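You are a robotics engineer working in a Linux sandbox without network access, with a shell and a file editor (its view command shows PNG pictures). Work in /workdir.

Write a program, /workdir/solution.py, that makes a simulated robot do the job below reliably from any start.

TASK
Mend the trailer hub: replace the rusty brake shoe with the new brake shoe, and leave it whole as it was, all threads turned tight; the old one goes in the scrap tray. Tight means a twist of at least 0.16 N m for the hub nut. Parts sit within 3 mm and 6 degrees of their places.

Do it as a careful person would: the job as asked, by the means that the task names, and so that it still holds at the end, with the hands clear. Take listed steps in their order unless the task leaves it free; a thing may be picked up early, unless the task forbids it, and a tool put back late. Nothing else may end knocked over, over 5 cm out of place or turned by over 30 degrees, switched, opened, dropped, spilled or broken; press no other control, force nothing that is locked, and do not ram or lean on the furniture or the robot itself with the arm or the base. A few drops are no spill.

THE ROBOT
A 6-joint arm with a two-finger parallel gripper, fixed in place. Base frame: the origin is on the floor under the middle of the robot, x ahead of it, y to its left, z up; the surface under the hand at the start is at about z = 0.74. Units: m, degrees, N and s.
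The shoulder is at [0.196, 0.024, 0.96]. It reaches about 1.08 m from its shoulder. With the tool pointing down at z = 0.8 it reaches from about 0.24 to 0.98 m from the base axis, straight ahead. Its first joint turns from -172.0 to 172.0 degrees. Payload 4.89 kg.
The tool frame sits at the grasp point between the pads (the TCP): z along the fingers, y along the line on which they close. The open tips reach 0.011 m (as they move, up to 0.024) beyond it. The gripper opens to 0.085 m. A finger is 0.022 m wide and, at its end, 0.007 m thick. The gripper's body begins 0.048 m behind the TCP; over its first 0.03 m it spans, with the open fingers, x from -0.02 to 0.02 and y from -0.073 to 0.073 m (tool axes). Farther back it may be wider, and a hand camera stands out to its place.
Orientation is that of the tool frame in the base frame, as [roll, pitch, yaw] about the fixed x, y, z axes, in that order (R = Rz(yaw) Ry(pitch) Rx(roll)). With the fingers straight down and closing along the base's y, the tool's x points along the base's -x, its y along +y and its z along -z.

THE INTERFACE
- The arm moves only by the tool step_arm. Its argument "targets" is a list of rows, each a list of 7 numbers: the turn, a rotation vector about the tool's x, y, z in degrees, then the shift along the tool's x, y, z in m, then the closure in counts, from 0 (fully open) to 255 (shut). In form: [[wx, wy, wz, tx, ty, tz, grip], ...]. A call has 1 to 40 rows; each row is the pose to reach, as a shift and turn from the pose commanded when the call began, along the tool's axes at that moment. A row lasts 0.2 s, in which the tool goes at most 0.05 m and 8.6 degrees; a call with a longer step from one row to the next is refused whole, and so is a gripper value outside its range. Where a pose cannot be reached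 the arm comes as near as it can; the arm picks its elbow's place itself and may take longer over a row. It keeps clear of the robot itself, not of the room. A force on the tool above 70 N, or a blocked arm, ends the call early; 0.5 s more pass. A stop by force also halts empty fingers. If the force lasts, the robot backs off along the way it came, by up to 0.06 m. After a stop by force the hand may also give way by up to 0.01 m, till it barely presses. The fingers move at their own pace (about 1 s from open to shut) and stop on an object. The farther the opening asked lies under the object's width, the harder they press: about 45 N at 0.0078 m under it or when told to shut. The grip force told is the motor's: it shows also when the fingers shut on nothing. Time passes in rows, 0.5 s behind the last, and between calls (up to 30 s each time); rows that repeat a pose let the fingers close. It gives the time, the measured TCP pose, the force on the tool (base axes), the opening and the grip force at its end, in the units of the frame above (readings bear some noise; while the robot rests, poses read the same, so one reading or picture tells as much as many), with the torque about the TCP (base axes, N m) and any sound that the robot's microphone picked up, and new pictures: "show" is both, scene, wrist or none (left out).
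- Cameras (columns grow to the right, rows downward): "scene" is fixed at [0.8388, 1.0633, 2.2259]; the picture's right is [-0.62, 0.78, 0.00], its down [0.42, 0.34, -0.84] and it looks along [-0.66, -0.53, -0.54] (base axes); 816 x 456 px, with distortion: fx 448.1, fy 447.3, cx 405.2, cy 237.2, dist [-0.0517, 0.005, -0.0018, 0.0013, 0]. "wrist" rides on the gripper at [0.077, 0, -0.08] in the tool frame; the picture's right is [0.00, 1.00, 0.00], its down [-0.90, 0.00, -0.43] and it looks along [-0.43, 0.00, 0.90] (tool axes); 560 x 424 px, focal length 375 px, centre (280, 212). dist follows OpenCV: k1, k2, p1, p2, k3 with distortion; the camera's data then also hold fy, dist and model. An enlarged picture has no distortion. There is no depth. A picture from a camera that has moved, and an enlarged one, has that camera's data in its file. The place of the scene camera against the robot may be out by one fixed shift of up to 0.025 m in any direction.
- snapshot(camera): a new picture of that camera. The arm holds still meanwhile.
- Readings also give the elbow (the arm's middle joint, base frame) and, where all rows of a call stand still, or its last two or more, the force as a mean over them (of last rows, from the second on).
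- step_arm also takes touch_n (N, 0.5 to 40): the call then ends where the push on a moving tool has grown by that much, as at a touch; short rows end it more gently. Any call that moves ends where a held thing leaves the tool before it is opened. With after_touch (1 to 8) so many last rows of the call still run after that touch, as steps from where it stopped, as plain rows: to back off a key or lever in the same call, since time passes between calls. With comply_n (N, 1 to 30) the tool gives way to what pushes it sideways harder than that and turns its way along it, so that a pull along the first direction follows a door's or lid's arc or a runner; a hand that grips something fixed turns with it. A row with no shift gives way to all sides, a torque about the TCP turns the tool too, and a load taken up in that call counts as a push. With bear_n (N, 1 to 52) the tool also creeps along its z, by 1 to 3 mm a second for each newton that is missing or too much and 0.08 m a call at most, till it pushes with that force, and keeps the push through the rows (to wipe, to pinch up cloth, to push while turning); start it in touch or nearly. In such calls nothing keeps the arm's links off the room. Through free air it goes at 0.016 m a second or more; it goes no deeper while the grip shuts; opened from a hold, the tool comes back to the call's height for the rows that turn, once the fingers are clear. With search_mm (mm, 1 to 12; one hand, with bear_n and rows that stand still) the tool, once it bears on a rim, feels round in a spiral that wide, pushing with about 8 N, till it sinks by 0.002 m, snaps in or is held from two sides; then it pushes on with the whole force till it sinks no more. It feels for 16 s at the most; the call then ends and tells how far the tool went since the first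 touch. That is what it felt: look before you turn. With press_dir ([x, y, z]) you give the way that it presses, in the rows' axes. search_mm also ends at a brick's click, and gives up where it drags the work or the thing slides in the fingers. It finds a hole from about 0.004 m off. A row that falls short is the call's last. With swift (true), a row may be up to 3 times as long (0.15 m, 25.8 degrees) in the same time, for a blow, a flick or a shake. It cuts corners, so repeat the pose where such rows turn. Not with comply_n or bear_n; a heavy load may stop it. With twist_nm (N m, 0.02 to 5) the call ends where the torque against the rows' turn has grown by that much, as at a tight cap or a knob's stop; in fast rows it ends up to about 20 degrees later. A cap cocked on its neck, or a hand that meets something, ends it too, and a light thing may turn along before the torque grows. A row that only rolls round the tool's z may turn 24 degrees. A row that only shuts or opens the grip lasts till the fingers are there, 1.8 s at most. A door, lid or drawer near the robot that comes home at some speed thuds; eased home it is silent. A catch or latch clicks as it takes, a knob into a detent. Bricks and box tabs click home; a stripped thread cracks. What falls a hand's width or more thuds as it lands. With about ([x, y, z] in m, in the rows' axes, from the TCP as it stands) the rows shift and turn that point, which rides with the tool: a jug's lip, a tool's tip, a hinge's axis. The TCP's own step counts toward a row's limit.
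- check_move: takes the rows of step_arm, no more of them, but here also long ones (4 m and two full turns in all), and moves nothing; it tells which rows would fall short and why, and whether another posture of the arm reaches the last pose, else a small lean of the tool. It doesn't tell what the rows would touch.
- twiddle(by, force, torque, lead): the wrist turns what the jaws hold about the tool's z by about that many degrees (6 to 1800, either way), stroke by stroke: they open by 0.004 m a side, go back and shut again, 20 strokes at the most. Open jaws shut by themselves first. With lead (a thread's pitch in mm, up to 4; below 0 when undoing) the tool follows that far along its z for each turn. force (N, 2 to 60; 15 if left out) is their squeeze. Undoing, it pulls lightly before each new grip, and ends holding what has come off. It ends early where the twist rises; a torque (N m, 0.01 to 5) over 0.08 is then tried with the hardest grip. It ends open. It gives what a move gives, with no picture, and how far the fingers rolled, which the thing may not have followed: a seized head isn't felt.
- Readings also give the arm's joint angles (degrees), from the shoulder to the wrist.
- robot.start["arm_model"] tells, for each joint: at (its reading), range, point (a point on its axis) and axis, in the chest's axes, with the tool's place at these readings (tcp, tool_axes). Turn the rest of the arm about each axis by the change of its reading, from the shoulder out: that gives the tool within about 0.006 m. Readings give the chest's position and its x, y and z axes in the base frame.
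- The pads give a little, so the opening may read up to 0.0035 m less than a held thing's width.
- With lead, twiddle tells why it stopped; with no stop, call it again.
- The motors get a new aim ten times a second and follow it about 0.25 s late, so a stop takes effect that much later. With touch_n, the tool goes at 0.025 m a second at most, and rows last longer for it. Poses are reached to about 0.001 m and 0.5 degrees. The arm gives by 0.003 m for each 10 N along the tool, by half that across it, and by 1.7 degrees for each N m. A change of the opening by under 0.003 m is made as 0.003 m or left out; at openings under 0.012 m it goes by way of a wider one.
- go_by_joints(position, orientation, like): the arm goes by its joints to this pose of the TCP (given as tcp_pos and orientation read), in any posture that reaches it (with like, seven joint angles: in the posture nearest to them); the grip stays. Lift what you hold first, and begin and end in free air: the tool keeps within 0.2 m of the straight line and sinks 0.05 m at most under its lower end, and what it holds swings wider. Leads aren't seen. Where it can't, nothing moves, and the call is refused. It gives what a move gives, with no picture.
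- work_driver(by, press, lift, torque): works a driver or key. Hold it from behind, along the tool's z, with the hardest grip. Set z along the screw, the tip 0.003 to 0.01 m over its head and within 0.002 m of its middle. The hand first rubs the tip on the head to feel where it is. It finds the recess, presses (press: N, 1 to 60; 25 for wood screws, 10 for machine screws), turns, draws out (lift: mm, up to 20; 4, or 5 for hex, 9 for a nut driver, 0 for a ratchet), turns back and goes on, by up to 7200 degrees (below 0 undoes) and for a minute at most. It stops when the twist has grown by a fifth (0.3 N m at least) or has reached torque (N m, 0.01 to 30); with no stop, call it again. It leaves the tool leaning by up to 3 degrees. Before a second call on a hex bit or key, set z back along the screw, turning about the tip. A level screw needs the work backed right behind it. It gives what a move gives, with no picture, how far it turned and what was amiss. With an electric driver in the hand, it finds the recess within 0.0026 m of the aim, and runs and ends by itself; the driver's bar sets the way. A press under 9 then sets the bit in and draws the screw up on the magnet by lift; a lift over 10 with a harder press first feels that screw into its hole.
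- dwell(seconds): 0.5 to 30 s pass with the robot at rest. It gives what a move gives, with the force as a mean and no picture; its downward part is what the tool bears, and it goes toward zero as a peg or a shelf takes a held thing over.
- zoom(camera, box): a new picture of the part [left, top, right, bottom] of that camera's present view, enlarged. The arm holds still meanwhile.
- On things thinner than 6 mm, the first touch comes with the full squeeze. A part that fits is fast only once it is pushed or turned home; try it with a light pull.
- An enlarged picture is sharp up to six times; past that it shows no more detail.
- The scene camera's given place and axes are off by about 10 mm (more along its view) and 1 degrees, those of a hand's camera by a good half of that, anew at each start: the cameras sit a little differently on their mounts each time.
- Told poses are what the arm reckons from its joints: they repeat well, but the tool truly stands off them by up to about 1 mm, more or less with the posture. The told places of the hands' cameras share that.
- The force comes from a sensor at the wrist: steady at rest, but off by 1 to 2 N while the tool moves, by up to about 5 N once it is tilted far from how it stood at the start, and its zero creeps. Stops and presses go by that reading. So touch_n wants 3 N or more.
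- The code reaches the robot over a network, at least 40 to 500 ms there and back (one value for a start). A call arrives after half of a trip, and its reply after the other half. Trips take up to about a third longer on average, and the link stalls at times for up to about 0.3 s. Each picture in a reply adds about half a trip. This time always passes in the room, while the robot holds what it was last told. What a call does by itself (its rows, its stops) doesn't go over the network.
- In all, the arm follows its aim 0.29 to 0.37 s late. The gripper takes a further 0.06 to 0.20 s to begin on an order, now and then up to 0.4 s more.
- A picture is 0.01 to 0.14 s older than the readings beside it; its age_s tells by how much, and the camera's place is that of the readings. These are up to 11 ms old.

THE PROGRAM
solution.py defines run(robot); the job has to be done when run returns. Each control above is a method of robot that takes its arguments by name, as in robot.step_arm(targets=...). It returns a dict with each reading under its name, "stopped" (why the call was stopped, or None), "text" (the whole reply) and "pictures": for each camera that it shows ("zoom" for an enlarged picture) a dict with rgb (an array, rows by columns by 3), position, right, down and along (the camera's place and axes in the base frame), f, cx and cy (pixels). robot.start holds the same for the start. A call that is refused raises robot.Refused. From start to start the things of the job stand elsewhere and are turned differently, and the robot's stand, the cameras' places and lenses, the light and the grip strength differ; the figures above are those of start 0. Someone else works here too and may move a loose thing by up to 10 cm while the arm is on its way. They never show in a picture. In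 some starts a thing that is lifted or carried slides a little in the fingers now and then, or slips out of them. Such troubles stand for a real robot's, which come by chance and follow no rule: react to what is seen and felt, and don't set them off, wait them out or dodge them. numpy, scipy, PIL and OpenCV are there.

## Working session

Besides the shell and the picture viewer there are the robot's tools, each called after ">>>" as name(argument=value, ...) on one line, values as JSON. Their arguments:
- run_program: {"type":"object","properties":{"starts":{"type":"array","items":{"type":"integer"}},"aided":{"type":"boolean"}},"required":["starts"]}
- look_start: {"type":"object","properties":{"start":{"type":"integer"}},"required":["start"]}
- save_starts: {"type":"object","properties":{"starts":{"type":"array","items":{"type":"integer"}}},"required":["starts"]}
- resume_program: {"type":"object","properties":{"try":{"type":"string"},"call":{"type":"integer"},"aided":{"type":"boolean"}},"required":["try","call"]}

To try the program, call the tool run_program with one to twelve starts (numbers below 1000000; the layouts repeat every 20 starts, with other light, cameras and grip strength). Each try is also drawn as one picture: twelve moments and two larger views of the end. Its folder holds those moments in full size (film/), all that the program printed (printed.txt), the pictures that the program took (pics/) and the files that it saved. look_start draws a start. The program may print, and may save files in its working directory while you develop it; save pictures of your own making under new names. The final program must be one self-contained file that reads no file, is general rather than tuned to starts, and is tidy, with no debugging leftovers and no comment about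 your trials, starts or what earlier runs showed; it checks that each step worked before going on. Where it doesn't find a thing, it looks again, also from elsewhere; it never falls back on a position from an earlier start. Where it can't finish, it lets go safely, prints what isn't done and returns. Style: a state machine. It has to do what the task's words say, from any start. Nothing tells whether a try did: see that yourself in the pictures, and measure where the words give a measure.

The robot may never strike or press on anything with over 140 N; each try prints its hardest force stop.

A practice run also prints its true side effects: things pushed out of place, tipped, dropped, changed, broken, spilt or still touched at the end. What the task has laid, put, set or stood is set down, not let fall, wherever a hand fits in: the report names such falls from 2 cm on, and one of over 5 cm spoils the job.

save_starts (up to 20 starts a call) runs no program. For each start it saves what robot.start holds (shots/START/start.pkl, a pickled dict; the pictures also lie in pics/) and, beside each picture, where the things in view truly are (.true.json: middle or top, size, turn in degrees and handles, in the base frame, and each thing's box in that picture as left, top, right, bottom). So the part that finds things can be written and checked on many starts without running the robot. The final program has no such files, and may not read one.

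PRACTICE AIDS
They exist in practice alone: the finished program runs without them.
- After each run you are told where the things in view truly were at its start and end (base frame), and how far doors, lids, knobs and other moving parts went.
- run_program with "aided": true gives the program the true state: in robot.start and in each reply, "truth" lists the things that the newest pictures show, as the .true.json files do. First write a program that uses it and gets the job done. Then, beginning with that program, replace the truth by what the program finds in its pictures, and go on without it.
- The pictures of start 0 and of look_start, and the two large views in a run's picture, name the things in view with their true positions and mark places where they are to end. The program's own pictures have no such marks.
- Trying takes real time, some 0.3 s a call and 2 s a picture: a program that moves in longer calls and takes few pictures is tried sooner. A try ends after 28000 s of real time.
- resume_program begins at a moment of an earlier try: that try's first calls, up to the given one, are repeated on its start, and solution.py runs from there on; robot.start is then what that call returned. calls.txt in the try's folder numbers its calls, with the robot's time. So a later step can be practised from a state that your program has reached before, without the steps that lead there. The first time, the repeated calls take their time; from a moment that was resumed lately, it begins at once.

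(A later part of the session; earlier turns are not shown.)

```bash
cd /workdir && ls && cat src/a_base.py && cat src/b_vision.py
```

```text
arm.py
arm_dbg.py
collect.py
e0.py
e1.py
lib.py
m.png
m0.png
mont.py
ortho.py
pics
pk.py
runs
sheet.png
sheet.py
sheet2.png
sheet2.py
shots
solution.py
src
start0
t1.py
t2.py
from dataclasses import dataclass, replace

import cv2
import numpy as np
from scipy.optimize import least_squares
from scipy.spatial.transform import Rotation

UP = np.array([0.0, 0.0, 1.0])


class Trouble(Exception):
    """A step did not work; the part has to be looked at again."""


class GiveUp(Exception):
    """The job cannot be finished."""


# ---------------------------------------------------------------- geometry

def wrap(angle, period=360.0):
    return (angle + period / 2) % period - period / 2


def polar(radius, angle, z=0.0):
    return np.array([radius * np.cos(np.radians(angle)), radius * np.sin(np.radians(angle)), z])


def heading(vector):
    return float(np.degrees(np.arctan2(vector[1], vector[0])))


def span(a, b):
    """Level distance between points."""
    return np.linalg.norm((np.asarray(a) - b)[..., :2], axis=-1)


def at_height(point, z):
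    return np.array([point[0], point[1], z])


def turn(axis, angle):
    return Rotation.from_euler(axis, angle, degrees=True).as_matrix()


def down(yaw, lean=0.0):
    """Fingers down, the camera on the side of yaw; lean swings the fingertips to that side."""
    return turn("z", yaw) @ turn("x", 180) @ turn("y", lean)


@dataclass
class Pose:
    """Where a thing is; match is the share of its outline that the pictures bear out."""
    centre: np.ndarray
    axes: np.ndarray
    match: float = 0.0
    score: float = 0.0

    @property
    def yaw(self):
        return heading(self.axes[:, 0])

    @property
    def tilt(self):
        return float(np.degrees(np.arccos(np.clip(self.axes[2, 2], -1, 1))))

    def point(self, local):
        return self.centre + np.asarray(local) @ self.axes.T

    def local(self, point):
        return (point - self.centre) @ self.axes


def upright(centre, yaw=0.0):
    return Pose(np.array(centre, float), turn("z", yaw))


# ---------------------------------------------------------------- pictures

HUES = {"red": (0, 16), "rust": (15, 10), "copper": (22, 16), "gold": (44, 16), "green": (131, 35), "blue": (219, 25)}


class View:
    """A picture and its camera; mount corrects the camera's told place and axes."""

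    def __init__(self, picture, mount=np.zeros(6)):
        self.picture = picture
        self.focal = np.array([picture["f"], picture.get("fy", picture["f"])])
        self.middle = np.array([picture["cx"], picture["cy"]]) - 0.5
        self.size = picture["rgb"].shape[1::-1]
        self.maps = {}
        self.remount(mount)

    def remount(self, mount):
        told = np.array([self.picture[name] for name in ("right", "down", "along")]).T
        self.position = self.picture["position"] + told @ mount[:3]
        self.axes = told @ Rotation.from_rotvec(mount[3:]).as_matrix()

    def project(self, points):
        seen = (points - self.position.astype(points.dtype)) @ self.axes.astype(points.dtype)
        return seen[..., :2] / np.maximum(seen[..., 2:], 0.01) * self.focal.astype("f4") + self.middle.astype("f4")

    def shows(self, points, border=2):
        pixels = self.project(points)
        return (pixels > border).all(-1) & (pixels < np.subtract(self.size, border + 1)).all(-1)

    def map(self, colour):
        """How much of a colour each pixel has; "light" is plain brightness."""
        if not self.maps:
            rgb = cv2.GaussianBlur(self.picture["rgb"].astype("f4") / 255, (0, 0), 0.6)
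            most, least = rgb.max(2), rgb.min(2)
            greys = rgb[(most - least < 0.3 * most) & (most > 0.15) & (most < 0.9)]
            if len(greys) > 1000:
                rgb /= np.median(greys / greys.mean(1, keepdims=True), axis=0)
            self.maps = {"light": rgb.mean(2), "chroma": rgb.max(2) - rgb.min(2),
                         "hue": cv2.cvtColor(rgb, cv2.COLOR_RGB2HSV)[..., 0]}
        if colour not in self.maps:
            hue, width = HUES[colour]
            self.maps[colour] = self.maps["chroma"] * np.clip(1.5 - 1.5 * abs(wrap(self.maps["hue"] - hue)) / width, 0, 1)
        return self.maps[colour]

    def sample(self, colour, points):
        """The colour's amount at a table of points; NaN outside the picture."""
        pixels = np.ascontiguousarray(self.project(points), "f4")
        return cv2.remap(self.map(colour), pixels, None, cv2.INTER_LINEAR, borderValue=np.nan)


# An outline is a table of edge samples: the point, the way in which the colour
# falls off, the normals of the two faces that meet there, and whether it shows
# only as a silhouette.

def edges(points, outward, face, other=None, silhouette=False):
    columns = np.broadcast_arrays(points, outward, face, face if other is None else other)
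    return np.c_[np.hstack(columns), np.full(len(points), silhouette)].astype("f4")


def spokes(count, first=0.0, last=360.0):
    return np.array([polar(1, first + (last - first) * (k + 0.5) / count) for k in range(count)])


def ring(radius, z, count, arc=(0, 360), hole=False, centre=0):
    """A circle on a face that looks up."""
    way = spokes(count, *arc)
    return edges(way * radius + z * UP + centre, -way if hole else way, UP)


def polygon(sides, across, z, count):
    """A regular polygon on a face that looks up, with a flat towards x."""
    half = across / 2 * np.tan(np.pi / sides)
    side = edges(np.array([[across / 2, y, z] for y in np.linspace(-0.85, 0.85, count) * half]), [1, 0, 0], UP)
    return np.vstack([moved(side, turn("z", 360 * k / sides)) for k in range(sides)])


def cylinder(radius, length, count, levels, ends=True):
    """The silhouette of a cylinder about z."""
    way = spokes(count)
    before, after = way @ turn("z", 180 / count), way @ turn("z", -180 / count)
    parts = [edges(way * radius + z * UP, way, before, after, True)
             for z in (np.arange(levels) + 0.5) / levels * length - length / 2]
    for end in (UP, -UP) if ends else ():
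        parts.append(edges(way * radius + end * length / 2, (way + end) / np.sqrt(2), end, way, True))
    return np.vstack(parts)


def moved(outline, axes, shift=0):
    result = outline.copy()
    result[:, :12] = (outline[:, :12].reshape(-1, 3) @ axes.T).reshape(-1, 12)
    result[:, :3] += shift
    return result


def both_faces(*outlines):
    top = np.vstack(outlines)
    return np.vstack([top, moved(top, turn("x", 180))])


def rate(view, colour, outline, centres, axes, probe):
    """Score and match of an outline at many poses, by the fall of colour across its edges."""
    axes = np.asarray(axes, "f4")
    centres = np.asarray(centres, "f4")
    rays = np.einsum("...j,...jk->...k", view.position.astype("f4") - centres, axes)
    first, second = (rays @ outline[:, k:k + 3].T > (outline[:, :3] * outline[:, k:k + 3]).sum(1) for k in (6, 9))
    live = np.where(outline[:, 12] > 0, first ^ second, first & second)
    used = live.any(0)
    if not used.any():
        return np.zeros(len(centres)), np.zeros(len(centres))
    live, outline = live[:, used], outline[used]
    inner, outer = (view.sample(colour, centres[:, None] + (outline[:, :3] + side * outline[:, 3:6]) @ axes.swapaxes(-1, -2))
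                    for side in (-probe, probe))
    fall = np.nan_to_num(inner - outer) * live
    count = np.maximum(live.sum(1), 1)
    return (fall / np.sqrt(abs(fall) + 0.03)).sum(1) / count, (fall > 0.035).sum(1) / count


def fit(views, colour, outline, pose, shift=0.002, rise=0.0, spin=0.0, tilt=0.0, rounds=16):
    """Refines a pose by the cross-entropy method; the spreads say what may change."""
    random = np.random.default_rng(1)
    ray = views[-1].position - pose.centre
    ways = np.array([[1, 0, 0], [0, 1, 0], ray / ray[2]])
    spread = np.r_[shift, shift, rise, np.radians([tilt, tilt, spin])]
    fine = 1.1 * np.linalg.norm(ray) / views[-1].focal[0]

    def judge(steps, probe):
        steps = steps * spread
        centres = pose.centre + steps[:, :3] @ ways
        axes = Rotation.from_rotvec(steps[:, 3:]).as_matrix() @ pose.axes
        score, match = np.mean([rate(view, colour, outline, centres, axes, probe) for view in views], axis=0)
        return centres, axes, match, score

    mean, cover = np.zeros(6), np.eye(6)
    for probe in np.geomspace(max(fine, min(shift, 0.0015)), fine, rounds):
        steps = mean + random.standard_normal((160, 6)) @ np.linalg.cholesky(cover).T
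        steps[0] = mean
        best = steps[np.argsort(-judge(steps, float(probe))[3])[:20]]
        cover = 0.3 * cover + 0.7 * (best - mean).T @ (best - mean) / len(best) + 1e-6 * np.eye(6)
        mean = best.mean(0)
    return Pose(*(value[0] for value in judge(mean[None], float(fine))))


def calibrate(views, marks, poses, start, level):
    """The camera's mount and a fixed thing's pose, from its fitted pose in each view."""
    pixels = [view.project(pose.point(marks)) for view, pose in zip(views, poses)]

    def misses(values):
        points = upright([*values[6:8], level], values[8]).point(marks)
        for view in views:
            view.remount(values[:6])
        return np.r_[np.ravel([view.project(points) - seen for view, seen in zip(views, pixels)]),
                     values[:3] / 0.02, values[3:6] / 0.03]

    guess = np.r_[start, poses[0].centre[:2], poses[0].yaw]
    found = least_squares(misses, guess, x_scale=[0.001] * 3 + [0.005] * 3 + [0.001, 0.001, 1], loss="soft_l1")
    error = float(np.sqrt(np.mean(misses(found.x) ** 2)))
    return found.x[:6], upright([*found.x[6:8], level], found.x[8]), error
```

```bash
cd /workdir && cat arm.py && cat collect.py && cat t2.py
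```

```text
import cv2
import numpy as np
from scipy.optimize import least_squares, minimize
from scipy.spatial.transform import Rotation

UP = np.array([0.0, 0.0, 1.0])
FULL_OPENING = 0.0853


class Trouble(Exception):
    """A step did not work and has to be looked at again."""


class Dropped(Trouble):
    """The held part has left the fingers."""


def wrap(angle, period=360.0):
    return (angle + period / 2) % period - period / 2


def polar(radius, angle, z=0.0):
    return np.array([radius * np.cos(np.radians(angle)), radius * np.sin(np.radians(angle)), z])


def heading(vector):
    return np.degrees(np.arctan2(vector[1], vector[0]))


def span(a, b):
    """Level distance between two points."""
    return float(np.hypot(a[0] - b[0], a[1] - b[1]))


def at_height(point, z):
    return np.array([point[0], point[1], z])


def turn(axis, angle):
    return Rotation.from_euler(axis, angle, degrees=True).as_matrix()


def down(yaw, lean=0.0):
    """Fingers down, the camera on the side of yaw; lean swings the fingertips to that side."""
    return turn("z", yaw) @ turn("x", 180) @ turn("y", lean)


def yaw_of(axes):
    return heading(axes[:, 1]) + 90


def tip_reach(opening):
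    """How far the fingertips stand beyond the TCP at this opening."""
    return 0.024 - 0.935 * (0.05715 - np.sqrt(0.05715 ** 2 - (opening / 2 - 0.005) ** 2))


class Arm:
    """Moves the tool to poses in the base frame and watches what it holds."""

    def __init__(self, robot):
        self.robot = robot
        self.now = robot.start
        self.closure = 0
        self.held_width = None
        self.sounds = ""
        model = robot.start["arm_model"]
        self.base = np.array(model["point"][0]) + robot.start["chest position"]
        self.side_step = abs((np.array(model["tcp"]) - model["point"][0]) @ model["axis"][1])
        self.roll_limit = model["range"][6][1] - 2

    @property
    def place(self):
        return np.array(self.now["tcp_pos"], float)

    @property
    def axes(self):
        return Rotation.from_euler("xyz", self.now["orientation"], degrees=True).as_matrix()

    @property
    def yaw(self):
        return yaw_of(self.axes)

    @property
    def opening(self):
        return self.now["grip_width"]

    @property
    def push(self):
        return self.now["force"][2]

    def wrist_roll(self, place, yaw):
        """The last joint's angle with the fingers down at this place and yaw."""
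        swing = heading(place - self.base) - np.degrees(np.arcsin(self.side_step / span(place, self.base)))
        return wrap(swing + 180 - yaw), swing

    def can_roll(self, place, yaw):
        return abs(self.wrist_roll(place, yaw)[0]) < self.roll_limit

    def rows(self, places, axes, pace):
        """Rows along a polyline, turning the way that keeps the wrist inside its range."""
        start, first = self.place, self.axes
        line = np.vstack([start, places])
        roll, swing = self.wrist_roll(line[-1], yaw_of(axes))
        joints = self.now["joint angles"]
        rough = wrap(swing - joints[0]) - (roll - joints[6])
        spin = rough + wrap(yaw_of(axes) - yaw_of(first) - rough)
        rest = Rotation.from_matrix(first.T @ turn("z", -spin) @ axes).as_rotvec()
        marks = np.r_[0, np.cumsum(np.linalg.norm(np.diff(line, axis=0), axis=1) + 1e-9)]
        angle = abs(spin) + np.degrees(np.linalg.norm(rest))
        count = int(np.ceil(max(marks[-1] / pace, angle / 8.0, 1)))
        rows = []
        for share in np.arange(1, count + 1) / count:
            point = np.array([np.interp(share * marks[-1], marks, line[:, k]) for k in range(3)])
            pose = turn("z", spin * share) @ first @ Rotation.from_rotvec(rest * share).as_matrix()
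            rows.append([*Rotation.from_matrix(first.T @ pose).as_rotvec(degrees=True), *first.T @ (point - start)])
        return rows

    def send(self, rows, **options):
        self.take(self.robot.step_arm(targets=[[*map(float, row), self.closure] for row in rows], **options))

    def take(self, reply):
        self.now = reply
        self.sounds += "".join(line for line in reply["text"].split("\n") if line.startswith("heard"))
        if self.held_width is not None and self.opening < self.held_width - 0.002:
            self.held_width = None
            raise Dropped("the part has left the fingers")

    def follow(self, places, axes=None, pace=0.04):
        """Goes through free air along the places."""
        axes = self.axes if axes is None else axes
        rows = np.array(self.rows(places, axes, pace))
        while len(rows):
            part, rows = rows[:40], rows[40:]
            self.send(part)
            if self.now["stopped"] or "out of reach" in self.now["text"]:
                if "left the tool" not in (self.now["stopped"] or ""):
                    raise Trouble("the arm was stopped on its way")
            done = Rotation.from_rotvec(part[-1, :3], degrees=True)
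            for row in rows:
                row[:3] = (done.inv() * Rotation.from_rotvec(row[:3], degrees=True)).as_rotvec(degrees=True)
                row[3:] = done.inv().apply(row[3:] - part[-1, 3:])

    def go(self, place, axes=None, pace=0.04, within=0.003):
        """Goes straight to a pose, and corrects till the reading agrees."""
        axes = self.axes if axes is None else axes
        for _ in range(5):
            miss = (self.place - place) * [1, 1, min(1.0, within / 0.0007)]
            skew = np.degrees(Rotation.from_matrix(self.axes.T @ axes).magnitude())
            if np.linalg.norm(miss) < within and skew < max(0.4, within * 500):
                return
            self.follow([place], axes, pace)

    def rise(self, z, pace=0.02):
        self.go(at_height(self.place, z), pace=pace)

    def feel(self, z, force=3.0, pace=0.005):
        """Lowers the tool to z; tells whether it met something on the way."""
        pace = max(pace, abs(self.place[2] - z) / 39)
        self.send(self.rows([at_height(self.place, z)], self.axes, pace), touch_n=force)
        return bool(self.now["stopped"])

    def jaws(self, opening):
        self.held_width = None
        self.closure = int(np.clip(round(255 * (1 - opening / FULL_OPENING)), 0, 255))
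        self.send([[0] * 6])

    def reaches(self, places, axes):
        """Whether the arm could go along these places, ending with these axes."""
        if not self.can_roll(places[-1], yaw_of(axes)):
            return False
        rows = self.rows(places, axes, 0.04)
        rows = rows[::-max(1, -(-len(rows) // 40))][::-1]
        reply = self.robot.check_move(targets=[[*map(float, row), self.closure] for row in rows])
        return "every row is in reach" in reply["text"]
import pickle
class C:
    def __init__(s,robot):
        s.r=robot; s.a=Arm(robot); s.n=0; s.T={}
        s.note(robot.start.get('truth'))
    def note(s,t):
        s.t=t or []
        for o in s.t: s.T[o['name']]=o
    def look(s,tag,box=None):
        r=s.r.snapshot(camera='wrist') if box is None else s.r.zoom(camera='wrist',box=box)
        p=r['pictures']['wrist' if box is None else 'zoom']
        pickle.dump((p,{k:v for k,v in s.a.now.items() if k!='pictures'},r.get('truth')),open(f'v{s.n:03d}_{tag}.pkl','wb')); s.n+=1
        if box is None: s.note(r.get('truth'))
        return p
    def zoom(s,tag,p,P,half=50):
        d=np.array(P)-p['position']; z=d@p['along']
        u=p['cx']+p['f']*(d@p['right'])/z; v=p['cy']+p['f']*(d@p['down'])/z
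        hw=half*560/424; u=np.clip(u,hw,560-hw); v=np.clip(v,half,424-half)
        return s.look(tag,[int(u-hw),int(v-half),int(u+hw),int(v+half)])
    def near(s,name,P):
        o=[o for o in s.t if o['name']==name]
        return min(o,key=lambda o:span(o['centre'],P)) if o else None
    def W(s,u,v,h=0): return at_height(s.H,.745)+turn('z',s.U)@[u,v,h]
    def hop(s,P,yaw,h=.19):
        a=s.a; z=.745+h
        a.rise(max(a.place[2],z)); a.go(at_height(P,z),down(s.U+yaw),pace=.03)
        a.go(P,down(s.U+yaw),pace=.03)
    def say(s,tag):
        l=s.a.now; print(tag,'t',l['t'],'h %.4f'%(l['tcp_pos'][2]-.745),'F',l['force'],'w',l['grip_width'],l['gripper_force'],s.a.sounds); s.a.sounds=''
    def grip(s,P,yaw,w,op,tiph,close=0):
        a=s.a; z=.745+tiph+tip_reach(w)
        a.jaws(op); a.go(at_height(P,z+.025),down(s.U+yaw),within=.0004)
        if a.feel(z,pace=.01): s.say('  early touch')
        a.jaws(close)
        if abs(a.opening-w)>.003: s.say('  MISS'); raise Trouble('miss')
        a.held_width=w
    def pull(s,name):
        a=s.a; F=[]
        for k in range(9):
            a.send([[0,0,0,0,0,-.0015]]*2); F.append(a.push)
        print('  pull',name,F,a.sounds); a.sounds=''
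    def put(s,P,yaw,tiph,w,op,h=.19):
        a=s.a; z=.745+tiph+tip_reach(w)
        s.hop(at_height(P,z+.02),yaw,h); a.go(at_height(P,z+.012),within=.0004); t=a.feel(z-.005,4)
        a.jaws(op); a.rise(a.place[2]+.04)
    def press(s,name,P,op,h,fmax):
        a=s.a; z=.745+h+tip_reach(op)
        a.jaws(op); a.go(at_height(P,z+.012),within=.0004); a.feel(z-.003); F=[]
        for k in range(14):
            a.send([[0,0,0,0,0,.003]]*2); F.append((round((a.place[2]-z)*1000,1),a.push,a.sounds)); a.sounds=''
            if a.push>fmax or F[-1][2]: break
        print('  press',name,F); a.rise(.745+.19)
def run(robot):
    s=C(robot); a=s.a
    s.H=np.array(s.T.get('brake drum',s.T.get('stub axle stand'))['centre']); s.U=wrap(s.T.get('stub axle stand',s.T.get('brake drum'))['yaw']+180)
    W=s.W; U=s.U
    a.go(W(0,.04,.33),down(U+90)); s.look('cal')
    for yaw,h,u,v in ((90,.20,0,0),(200,.20,0,0),(200,.28,0,0),(-10,.28,0,0),(-10,.20,0,0),(90,.24,0,-.05)):
        try: a.go(W(u,v,h),down(U+yaw)); s.look('cal')
        except Trouble: print('cal view out of reach',yaw,h)
    a.go(W(.2,.08,.24),down(U+90)); s.look('survey'); a.go(W(-.2,.03,.24)); s.look('survey')
    a.go(W(0,0,.2)); a.jaws(.01); a.go(W(0,0,.185),within=.0004); a.feel(.745+.16); s.say('captouch'); a.rise(.745+.2)
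    spots=[(-.155,.14),(-.09,.145),(-.025,.145),(.04,.145),(-.23,.13),(-.31,.12),(.26,-.08),(.19,-.11),(-.37,0),(-.37,-.08)]
    ok=[q for q in spots if a.reaches([W(*q,.19),W(*q,.02)],down(U+90))]; print('spots',ok)
    parts={'dust cap':(.05,.07,.101,.026,.047),'hub nut':(.03,.046,.124,.003,.016),'thrust washer':(.038,.052,.118,.001,.006),'small bearing':(.047,.06,.103,.007,.015),'brake drum':(.066,.085,.032,.05,.077),'steady cap':(.016,.03,.062,.0015,.01),'steady spring':(.0125,.021,.048,.003,.013)}
    spot={'dust cap':ok[5],'hub nut':ok[0],'thrust washer':ok[1],'small bearing':ok[4],'brake drum':(-.22,-.045),'steady cap':ok[3],'steady spring':ok[2]}
    seat=lambda n:W(-.057,0) if 'steady' in n else W(0,0)
    yawof=lambda n:180 if 'steady' in n else 90
    last={}
    def fetch(n,P,yaw,tiph=None):
        w,op,b,t,ht=parts[n]
        s.hop(at_height(P,.745+.13+ht/2),yaw); a.jaws(op); s.look('hover '+n); o=s.near(n,P)
        if o is None: a.rise(.745+.3); s.look('search '+n); o=s.near(n,P)
        if span(o['centre'],P)>.005 or o['tilt']>3 or o['foot_top_z'][0]>.747: print('  MOVED',n,(turn('z',-U)@(np.array(o['centre'])-W(0,0))).round(3),'was',(turn('z',-U)@(P-W(0,0))).round(3),o['tilt'],o['foot_top_z'])
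        P=np.array(o['centre']); 
        if n=='hub nut': yaw=90+wrap(o['yaw']-U,60)
        if 'steady' in n: P=P-polar(.003,U+yaw)
        s.hop(at_height(P,.745+ht+.04),yaw,.15); p=s.look('near '+n); s.zoom('nearz '+n,p,o['centre'],80)
        s.grip(P,yaw,w,op,o['foot_top_z'][0]-.745+(t if tiph is None else tiph),.008 if n=='steady spring' else 0); s.look('gripped '+n)
    def remove(n):
        w,op,b,t,ht=parts[n]; P=seat(n); yaw=yawof(n)
        s.hop(at_height(P,.745+.19),yaw); a.jaws(op); p=s.look('seat '+n)
        if n=='hub nut': s.zoom('seatz '+n,p,W(0,0,.14),80)
        s.grip(P,yaw,w,op,b+t,.008 if n=='steady spring' else 0)
        H=.235 if n=='brake drum' else .20 if n=='dust cap' else .19
        try:
            if n=='hub nut':
                a.jaws(.044); roll=a.now['joint angles'][6]; extra=60*np.floor((172-roll)/60); yaw0=a.yaw-extra; z=a.place[2]
                for k in range(9):
                    a.go(at_height(P,z),down(yaw0),within=.0006); a.jaws(0)
                    st=300 if roll+extra-300>-173 else 240
                    a.send([[0,0,-st*i/15,0,0,-.0015*st/360*i/15] for i in range(1,16)]); l=a.now; z+=.0015*st/360
                    a.send([[0,0,0,0,0,-.004]]*2); print('  stroke',k,st,l['force'],l['wrist_torque'][2],l['grip_width'],'pull',a.push,round(a.place[2]-z,4))
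                    if a.place[2]-z>.002: break
                    a.send([[0,0,0,0,0,.004]]); a.jaws(.044)
                a.held_width=w
            elif n in('dust cap','small bearing','steady cap'): s.pull(n)
            a.rise(.745+H); s.look('lifted '+n)
            s.put(W(*spot[n]),yaw,t,w,op,H); last[n]=W(*spot[n])+(polar(.003,U+yaw) if 'steady' in n else 0); return
        except Dropped: s.say('  DROP '+n); P=a.place
        for k in range(3):
            try:
                a.rise(.745+.2); s.look('dropped '+n); o=s.near(n,P); print('  lies',o); 
                if o['foot_top_z'][0]<.747: last[n]=np.array(o['centre']); return
                fetch(n,np.array(o['centre']),yaw); s.put(W(*spot[n]),yaw,t,w,op,H); last[n]=W(*spot[n]); return
            except Dropped: s.say('  DROP '+n)
    def refit(n):
        w,op,b,t,ht=parts[n]; P=seat(n); yaw=yawof(n)
        H=.235 if n=='brake drum' else .20 if n=='dust cap' else .185
        for k in range(4):
            try:
                fetch(n,last[n],yaw,.005 if n=='small bearing' else None)
                s.hop(at_height(P,.745+H),yaw,H); p=s.look('held '+n); o=s.near(n,P); s.zoom('heldz '+n,p,o['centre'],90)
                print('  held',n,((np.array(o['centre'])-a.place)@a.axes).round(4),o['tilt'])
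                z=.745+b+t+tip_reach(w)
                if 'steady' in n: a.go(at_height(P,z+.03))
                a.go(at_height(P,a.place[2]-.002),within=.0003); a.feel(z-.005,4,.008); print('  stop above seat %.4f'%(a.place[2]-z))
                if n=='small bearing' and a.place[2]-z>.004: a.feel(z,8); print('  stop above seat %.4f'%(a.place[2]-z))
                break
            except Dropped:
                s.say('  DROP '+n); Q=a.place; a.rise(.745+.2); s.look('dropped '+n); o=s.near(n,Q); print('  lies',o); last[n]=np.array(o['centre'])
        if n=='hub nut':
            a.held_width=None
            for k in range(4):
                a.take(robot.twiddle(by=1800,force=20,lead=1.5,torque=.35)); print('  twiddle',a.now.get('fingers rolled'),a.now['stopped'],a.place[2]-z,a.opening)
                if a.now['stopped']: break
        a.jaws(op); a.rise(a.place[2]+.035)
        if n=='small bearing': s.press(n,P,.029,.118,40)
        if n=='steady cap': s.press(n,P,.008,.072,45)
        if n=='dust cap': s.press(n,P,.02,.148,50)
        a.rise(.745+.19); s.look('done '+n); o=s.near(n,P); print('done',n,(turn('z',-U)@(np.array(o['centre'])-W(0,0))).round(4),o['tilt'])
    for n in list(parts)[:5]: remove(n)
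    def brake(tag):
        for yaw,u,v in ((90,0,-.03),(180,0,0),(0,0,0)):
            s.hop(W(u,v,.185),yaw); s.look(tag)
    a.jaws(.085); brake('brake'); o=s.T['rusty brake shoe']; print('rusty',(turn('z',-U)@(np.array(o['centre'])-W(0,0))).round(3))
    for n in list(parts)[5:]: remove(n)
    corner={1:45,-1:135}
    for sg in (1,-1):
        s.hop(W(0,sg*.041,.19),90); s.grip(W(0,sg*.041),90,.046,.056,.0515,.038); s.say('spring'); a.rise(.745+.19); s.look('lifted return spring')
        s.put(W(*polar(.109,corner[sg])[:2]),corner[sg],.0155,.046,.056)
    a.jaws(.085); brake('bare')
    G=W(*polar(.0745,160)[:2]); s.hop(at_height(G,.745+.19),70); s.grip(G,70,.0067,.017,.0505); a.rise(.745+.19)
    s.hop(W(.22,.1,.17),70); s.look('tray'); T=np.array(s.T['shoe scrap']['top']); print('tray',(turn('z',-U)@(T-W(0,0))).round(3))
    s.put(T+turn('z',U)@[-.035,.033,0],70,.0245,.0067,.02,.12); s.look('scrapped')
    s.hop(W(.18,.06,.17),90); a.jaws(.085); s.look('hover shoe'); o=s.near('brake shoe',W(.18,.06)); y=o['yaw']; print('shoe',(turn('z',-U)@(np.array(o['centre'])-W(0,0))).round(3),y-U)
    for off in (20,32):
        G=np.array(o['centre'])-polar(.0485,y)+polar(.0745,y+off)
        if a.can_roll(G,y+off-90): break
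    s.hop(at_height(G,.745+.09),y+off-90-U,.15); s.look('near shoe'); s.grip(G,y+off-90-U,.0067,.02,.0205); s.look('gripped shoe')
    G=W(*polar(.0745,180+off)[:2]); s.hop(at_height(G,.745+.19),90+off); a.go(at_height(G,.745+.11),within=.0003); s.look('held shoe'); a.feel(.745+.069,4); s.say('shoe')
    a.jaws(.016); a.rise(.745+.19); a.jaws(.085); brake('newshoe'); print(s.near('brake shoe',G))
    for sg in (-1,1):
        P=W(*polar(.109,corner[sg])[:2]); s.hop(at_height(P,.745+.12),corner[sg]); a.jaws(.056); p=s.look('hover return spring'); o=s.near('return spring',P); s.zoom('nearz return spring',p,o['centre'],100); print('  spring',o['tilt'],span(o['centre'],P))
        s.grip(np.array(o['centre']),wrap(o['yaw']+90-U-corner[sg],180)+corner[sg],.046,.056,.0155,.038)
        s.hop(W(0,sg*.041,.19),90); s.look('held return spring'); a.go(W(0,sg*.041,.09),within=.0003); a.feel(.745+.068,4); s.say('spring in'); a.jaws(.056); a.rise(.745+.19)
    a.jaws(.085); brake('springs'); print([(o['centre'],o['tilt']) for o in s.t if 'return' in o['name']])
    for n in list(parts)[::-1]: refit(n)
import pickle,glob,time
exec(open('src/a_base.py').read()+open('src/b_vision.py').read())
def load(d,pat,mount=np.zeros(6)):
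    out=[]
    for f in sorted(glob.glob(f'runs/{d}/v*_{pat}.pkl')):
        p,l,t=pickle.load(open(f,'rb')); v=View(p,mount); v.truth=t; v.now=l; v.name=f; out.append(v)
    return out
def tru(v,name,near=None):
    near=v.now['tcp_pos'] if near is None else near
    o=[o for o in v.truth if o['name']==name]
    return min(o,key=lambda o:np.linalg.norm(np.array(o['centre'])-near)) if o else None
def profile(v,colour,c,rs,arc=(0,360)):
    pts=c+rs[:,None,None]*spokes(90,*arc)[None]; return np.nanmedian(v.sample(colour,pts),1)
def edgesof(v,colour,c,r0,r1,arc=(0,360)):
    rs=np.arange(r0,r1,.00005); p=profile(v,colour,c,rs,arc); g=np.gradient(cv2.GaussianBlur(p[None],(0,0),3)[0]); a=abs(g)
    return [(round(rs[i]*1000,2),round(float(g[i]*20),2)) for i in range(1,len(a)-1) if a[i]>a[i-1] and a[i]>=a[i+1] and a[i]>.2*a.max()]
def drumo(R): return np.vstack([ring(R,0,48)]+[ring(.005,0,10,hole=True,centre=polar(.05,45+90*k)) for k in range(4)])
if __name__=='__main__':
  for d in ('029_start1','029_start14'):
    V=load(d,'cal'); o=tru(V[0],'stub axle stand'); H=np.array(o['centre']); level=.812
    mount=np.zeros(6); marks=np.vstack([spokes(4)*.05,spokes(8)*.062]); hub=upright(at_height(H,level),o['yaw']); R=.0625
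    for it in range(3):
        t=time.time(); P=[fit([v],'light',drumo(R),hub,shift=.006 if it==0 else .001,rise=.005 if it==0 else .002,spin=1,rounds=24) for v in V]
        mount,hub,err=calibrate(V,marks,P,mount,level); print(time.time()-t,[round(p.match,2) for p in P],(mount[:3]*1000).round(1),np.degrees(mount[3:]).round(2),((hub.centre-H)*1000).round(1),hub.yaw,err)
        print(' annulus',[edgesof(v,'light',hub.centre,.055,.07) for v in V[:4]],'hole',edgesof(V[1],'light',hub.point(polar(.05,-45)),.002,.008))
    top=fit([V[1],V[2],V[5],V[3],V[4]],'light',ring(.025,0,48),upright(at_height(hub.centre,.893)),shift=.001,rise=.004,rounds=30); print('cap top',top.centre-at_height(hub.centre,0),top.match)
    print(edgesof(V[1],'light',top.centre,.02,.03))
    print('camera in tool',(V[0].position-V[0].now['tcp_pos'])@Rotation.from_euler('xyz',V[0].now['orientation'],degrees=True).as_matrix())
    B=[v for v in load(d,'brake',mount)]; c=tru(B[0],'steady cap')['centre']
    for c in [o['centre'] for o in B[0].truth if o['name']=='steady cap']:
        q=fit([b for b in B if (np.array(c)-hub.centre)@(b.position-hub.centre)*[1][0]>-1 and span(b.position,c)<.1],'green',np.vstack([cylinder(.008,.01,24,2),ring(.0028,.005,8,hole=True)]),upright(c),shift=.001,rise=.004,rounds=24); print('green',q.centre,c,q.match)
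```

```bash
cd /workdir && cat pk.py && ls runs/029_start1 | head -120 | tr '\n' ' ' && ls runs && cat runs/029_start1/printed.txt | cut -c1-260 | head -90
```

```text
import sys,pickle,cv2,numpy as np
out,cols,sc=sys.argv[1],int(sys.argv[2]),float(sys.argv[3]); ims=[]
for f in sys.argv[4:]:
    im=pickle.load(open(f,'rb'))[0]['rgb'][:,:,::-1]
    im=cv2.resize(im,(int(560*sc),int(424*sc)),interpolation=cv2.INTER_AREA)
    cv2.putText(im,f.split('/')[-2][:3]+' '+f.split('/')[-1][:-4],(4,14),0,.45,(0,255,0),1); ims.append(im)
while len(ims)%cols: ims.append(ims[0]*0)
cv2.imwrite(out,np.vstack([np.hstack(ims[i:i+cols]) for i in range(0,len(ims),cols)]))
calls.txt film.png go.log printed.txt solution.py v000_cal.pkl v001_cal.pkl v002_cal.pkl v003_cal.pkl v004_cal.pkl v005_cal.pkl v006_cal.pkl v007_survey.pkl v008_survey.pkl v009_seat dust cap.pkl v010_lifted dust cap.pkl v011_dropped dust cap.pkl v012_seat hub nut.pkl v013_seatz hub nut.pkl v014_lifted hub nut.pkl v015_seat thrust washer.pkl v016_lifted thrust washer.pkl v017_seat small bearing.pkl v018_lifted small bearing.pkl v019_seat brake drum.pkl v020_lifted brake drum.pkl v021_brake.pkl v022_brake.pkl v023_brake.pkl v024_seat steady cap.pkl v025_lifted steady cap.pkl v026_seat steady spring.pkl v027_lifted steady spring.pkl v028_lifted return spring.pkl v029_lifted return spring.pkl v030_bare.pkl v031_bare.pkl v032_bare.pkl v033_tray.pkl v034_scrapped.pkl v035_hover shoe.pkl v036_near shoe.pkl v037_gripped shoe.pkl v038_held shoe.pkl v039_newshoe.pkl v040_newshoe.pkl v041_newshoe.pkl v042_hover return spring.pkl v043_nearz return spring.pkl v044_held return spring.pkl v045_hover return spring.pkl v046_nearz return spring.pkl v047_held return spring.pkl v048_springs.pkl v049_springs.pkl v050_springs.pkl v051_hover steady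 spring.pkl v052_near steady spring.pkl v053_nearz steady spring.pkl v054_gripped steady spring.pkl v055_held steady spring.pkl v056_heldz steady spring.pkl v057_done steady spring.pkl v058_hover steady cap.pkl v059_near steady cap.pkl v060_nearz steady cap.pkl v061_gripped steady cap.pkl v062_held steady cap.pkl v063_heldz steady cap.pkl v064_done steady cap.pkl v065_hover brake drum.pkl v066_near brake drum.pkl v067_nearz brake drum.pkl v068_gripped brake drum.pkl v069_held brake drum.pkl v070_heldz brake drum.pkl v071_done brake drum.pkl v072_hover small bearing.pkl v073_near small bearing.pkl v074_nearz small bearing.pkl v075_gripped small bearing.pkl v076_held small bearing.pkl v077_heldz small bearing.pkl v078_done small bearing.pkl v079_hover thrust washer.pkl v080_near thrust washer.pkl v081_nearz thrust washer.pkl v082_gripped thrust washer.pkl v083_held thrust washer.pkl v084_heldz thrust washer.pkl v085_done thrust washer.pkl v086_hover hub nut.pkl v087_near hub nut.pkl v088_nearz hub nut.pkl v089_gripped hub nut.pkl v090_held hub nut.pkl v091_heldz hub nut.pkl v092_done hub nut.pkl v093_hover dust cap.pkl v094_near dust cap.pkl v095_nearz dust cap.pkl v096_gripped dust cap.pkl v097_held dust cap.pkl v098_heldz dust cap.pkl v099_done dust cap.pkl 002_start0
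003_start0
004_start0
005_start0
006_start0
007_start0
008_start0
009_start0
010_start0
011_start0
012_start0
013_start0
014_start0
015_start0
016_start0
017_start0
018_start0
019_start0
020_start0
021_start0
022_start0
023_start0
024_start0
025_start0
026_start0
027_start0
028_start1
029_start1
029_start14
030_start0
031_start0
captouch t 37.6 h 0.1723 F [-0.3, 0.4, 1.0] w 0.01 0.1 
spots [(-0.155, 0.14), (-0.09, 0.145), (-0.025, 0.145), (0.04, 0.145), (-0.23, 0.13), (-0.31, 0.12), (0.26, -0.08), (0.19, -0.11), (-0.37, 0), (-0.37, -0.08)]
  pull dust cap [-4.6, -8.3, -0.6, -0.6, -0.1, 0.0, 0.2, -0.3, 0.1] heard: pop
  DROP dust cap t 71.1 h 0.0842 F [0.0, -0.3, 0.1] w 0.0124 9.8 heard: thud
  lies {'name': 'dust cap', 'centre': [0.355, -0.41, 0.769], 'size': [0.064, 0.064, 0.048], 'yaw': -141.0, 'tilt': 0, 'foot_top_z': [0.745, 0.792]}
  stroke 0 300 [-0.1, 0.1, 0.5] -0.07 0.03 pull -10.8 0.0005
  stroke 1 300 [-0.4, 0.1, 0.6] -0.04 0.03 pull -10.5 0.0
  stroke 2 300 [-0.3, 0.6, -0.2] -0.04 0.03 pull -11.1 -0.0001
  stroke 3 300 [-0.4, 2.6, 0.9] -0.04 0.03 pull -8.0 0.0001
  stroke 4 300 [-0.2, -0.1, 0.8] -0.03 0.03 pull -0.2 0.0041
  pull small bearing [-2.4, -8.3, -8.8, -0.7, -0.9, -0.4, 0.2, -0.1, -0.3] 
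rusty [-0.047  0.001  0.046]
  pull steady cap [-2.1, -7.9, -11.2, 1.0, 0.1, -0.2, -0.1, 0.1, -0.5] heard: pop
spring t 397.8 h 0.0729 F [-0.3, -0.8, 0.2] w 0.046 30.2 
spring t 420.1 h 0.0732 F [-1.7, -1.3, 2.3] w 0.046 30.3 
tray [0.335 0.075 0.004]
shoe [0.184 0.098 0.016] -146.0
shoe t 523.2 h 0.0794 F [-1.5, -1.5, -1.8] w 0.0065 39.4 
{'name': 'brake shoe', 'centre': [0.631, -0.316, 0.791], 'size': [0.061, 0.148, 0.033], 'yaw': -135.0, 'tilt': 0, 'foot_top_z': [0.775, 0.808]}
  spring 0 0.0014142135623730963
spring in t 570.8 h 0.0726 F [-0.7, -0.7, -0.1] w 0.046 30.7 
  spring 0 0.0010000000000000009
spring in t 600.6 h 0.0727 F [-0.1, -0.5, 0.8] w 0.046 30.1 
[([0.636, -0.255, 0.794], 0), ([0.694, -0.312, 0.794], 0)]
  held steady spring [0.0027 0.0008 0.02  ] 0
  stop above seat 0.0209
done steady spring [-0.0587  0.0007  0.054 ] 0
  held steady cap [0.0033 0.0004 0.021 ] 0
  stop above seat 0.0067
  press steady cap [(np.float64(0.5), 6.6, ''), (np.float64(0.4), 13.0, ''), (np.float64(0.2), 19.7, ''), (np.float64(-0.5), 24.8, 'heard: snap')]
done steady cap [-0.0601  0.0007  0.067 ] 0
  held brake drum [ 0.0014 -0.0001  0.0292] 0
  stop above seat 0.0003
done brake drum [0.     0.0014 0.07  ] 0
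  held small bearing [ 0.0004 -0.0002  0.0187] 0
  stop above seat 0.0012
  press small bearing [(np.float64(3.2), 5.8, ''), (np.float64(3.1), 12.4, ''), (np.float64(2.9), 18.6, ''), (np.float64(0.4), 19.3, ''), (np.float64(-0.4), 23.7, ''), (np.float64(-0.2), 30.3, ''), (np.float64(-0.2), 36.3, ''), (np.float64(-0.3), 43.1, '')]
done small bearing [0.   0.   0.11] 0
  held thrust washer [0.0001 0.0005 0.0202] 1
  stop above seat -0.0009
done thrust washer [0.    0.    0.121] 0
  held hub nut [ 0.0007 -0.0003  0.0183] 1
  stop above seat 0.0067
  twiddle 1040.0 None 0.0029243818968932578 0.0451
  twiddle 383.0 the twist at the wrist rose to the torque asked for 0.002224381896893224 0.0451
done hub nut [0.    0.    0.132] 0
  held dust cap [ 0.0001 -0.0003  0.0219] 0
  stop above seat 0.0008
  press dust cap [(np.float64(1.3), 6.2, ''), (np.float64(1.1), 12.5, ''), (np.float64(1.0), 17.0, ''), (np.float64(-0.1), 21.7, 'heard: snap')]
done dust cap [0.0007 0.0007 0.125 ] 0
```

View /workdir/start0/pics/000_scene.png

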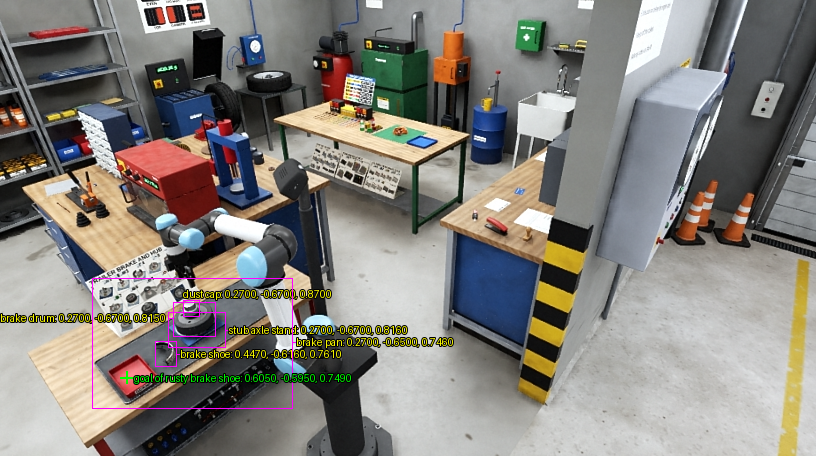

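```bash
cd /workdir && python pk.py m.png 4 0.72 runs/029_start1/v00[0-9]*.pkl runs/029_start1/v01[0-5]*.pkl && python pk.py m0.png 4 0.72 runs/029_start1/v01[6-9]*.pkl runs/029_start1/v02*.pkl runs/029_start1/v03[01]*.pkl
```

```text
(no output)
```

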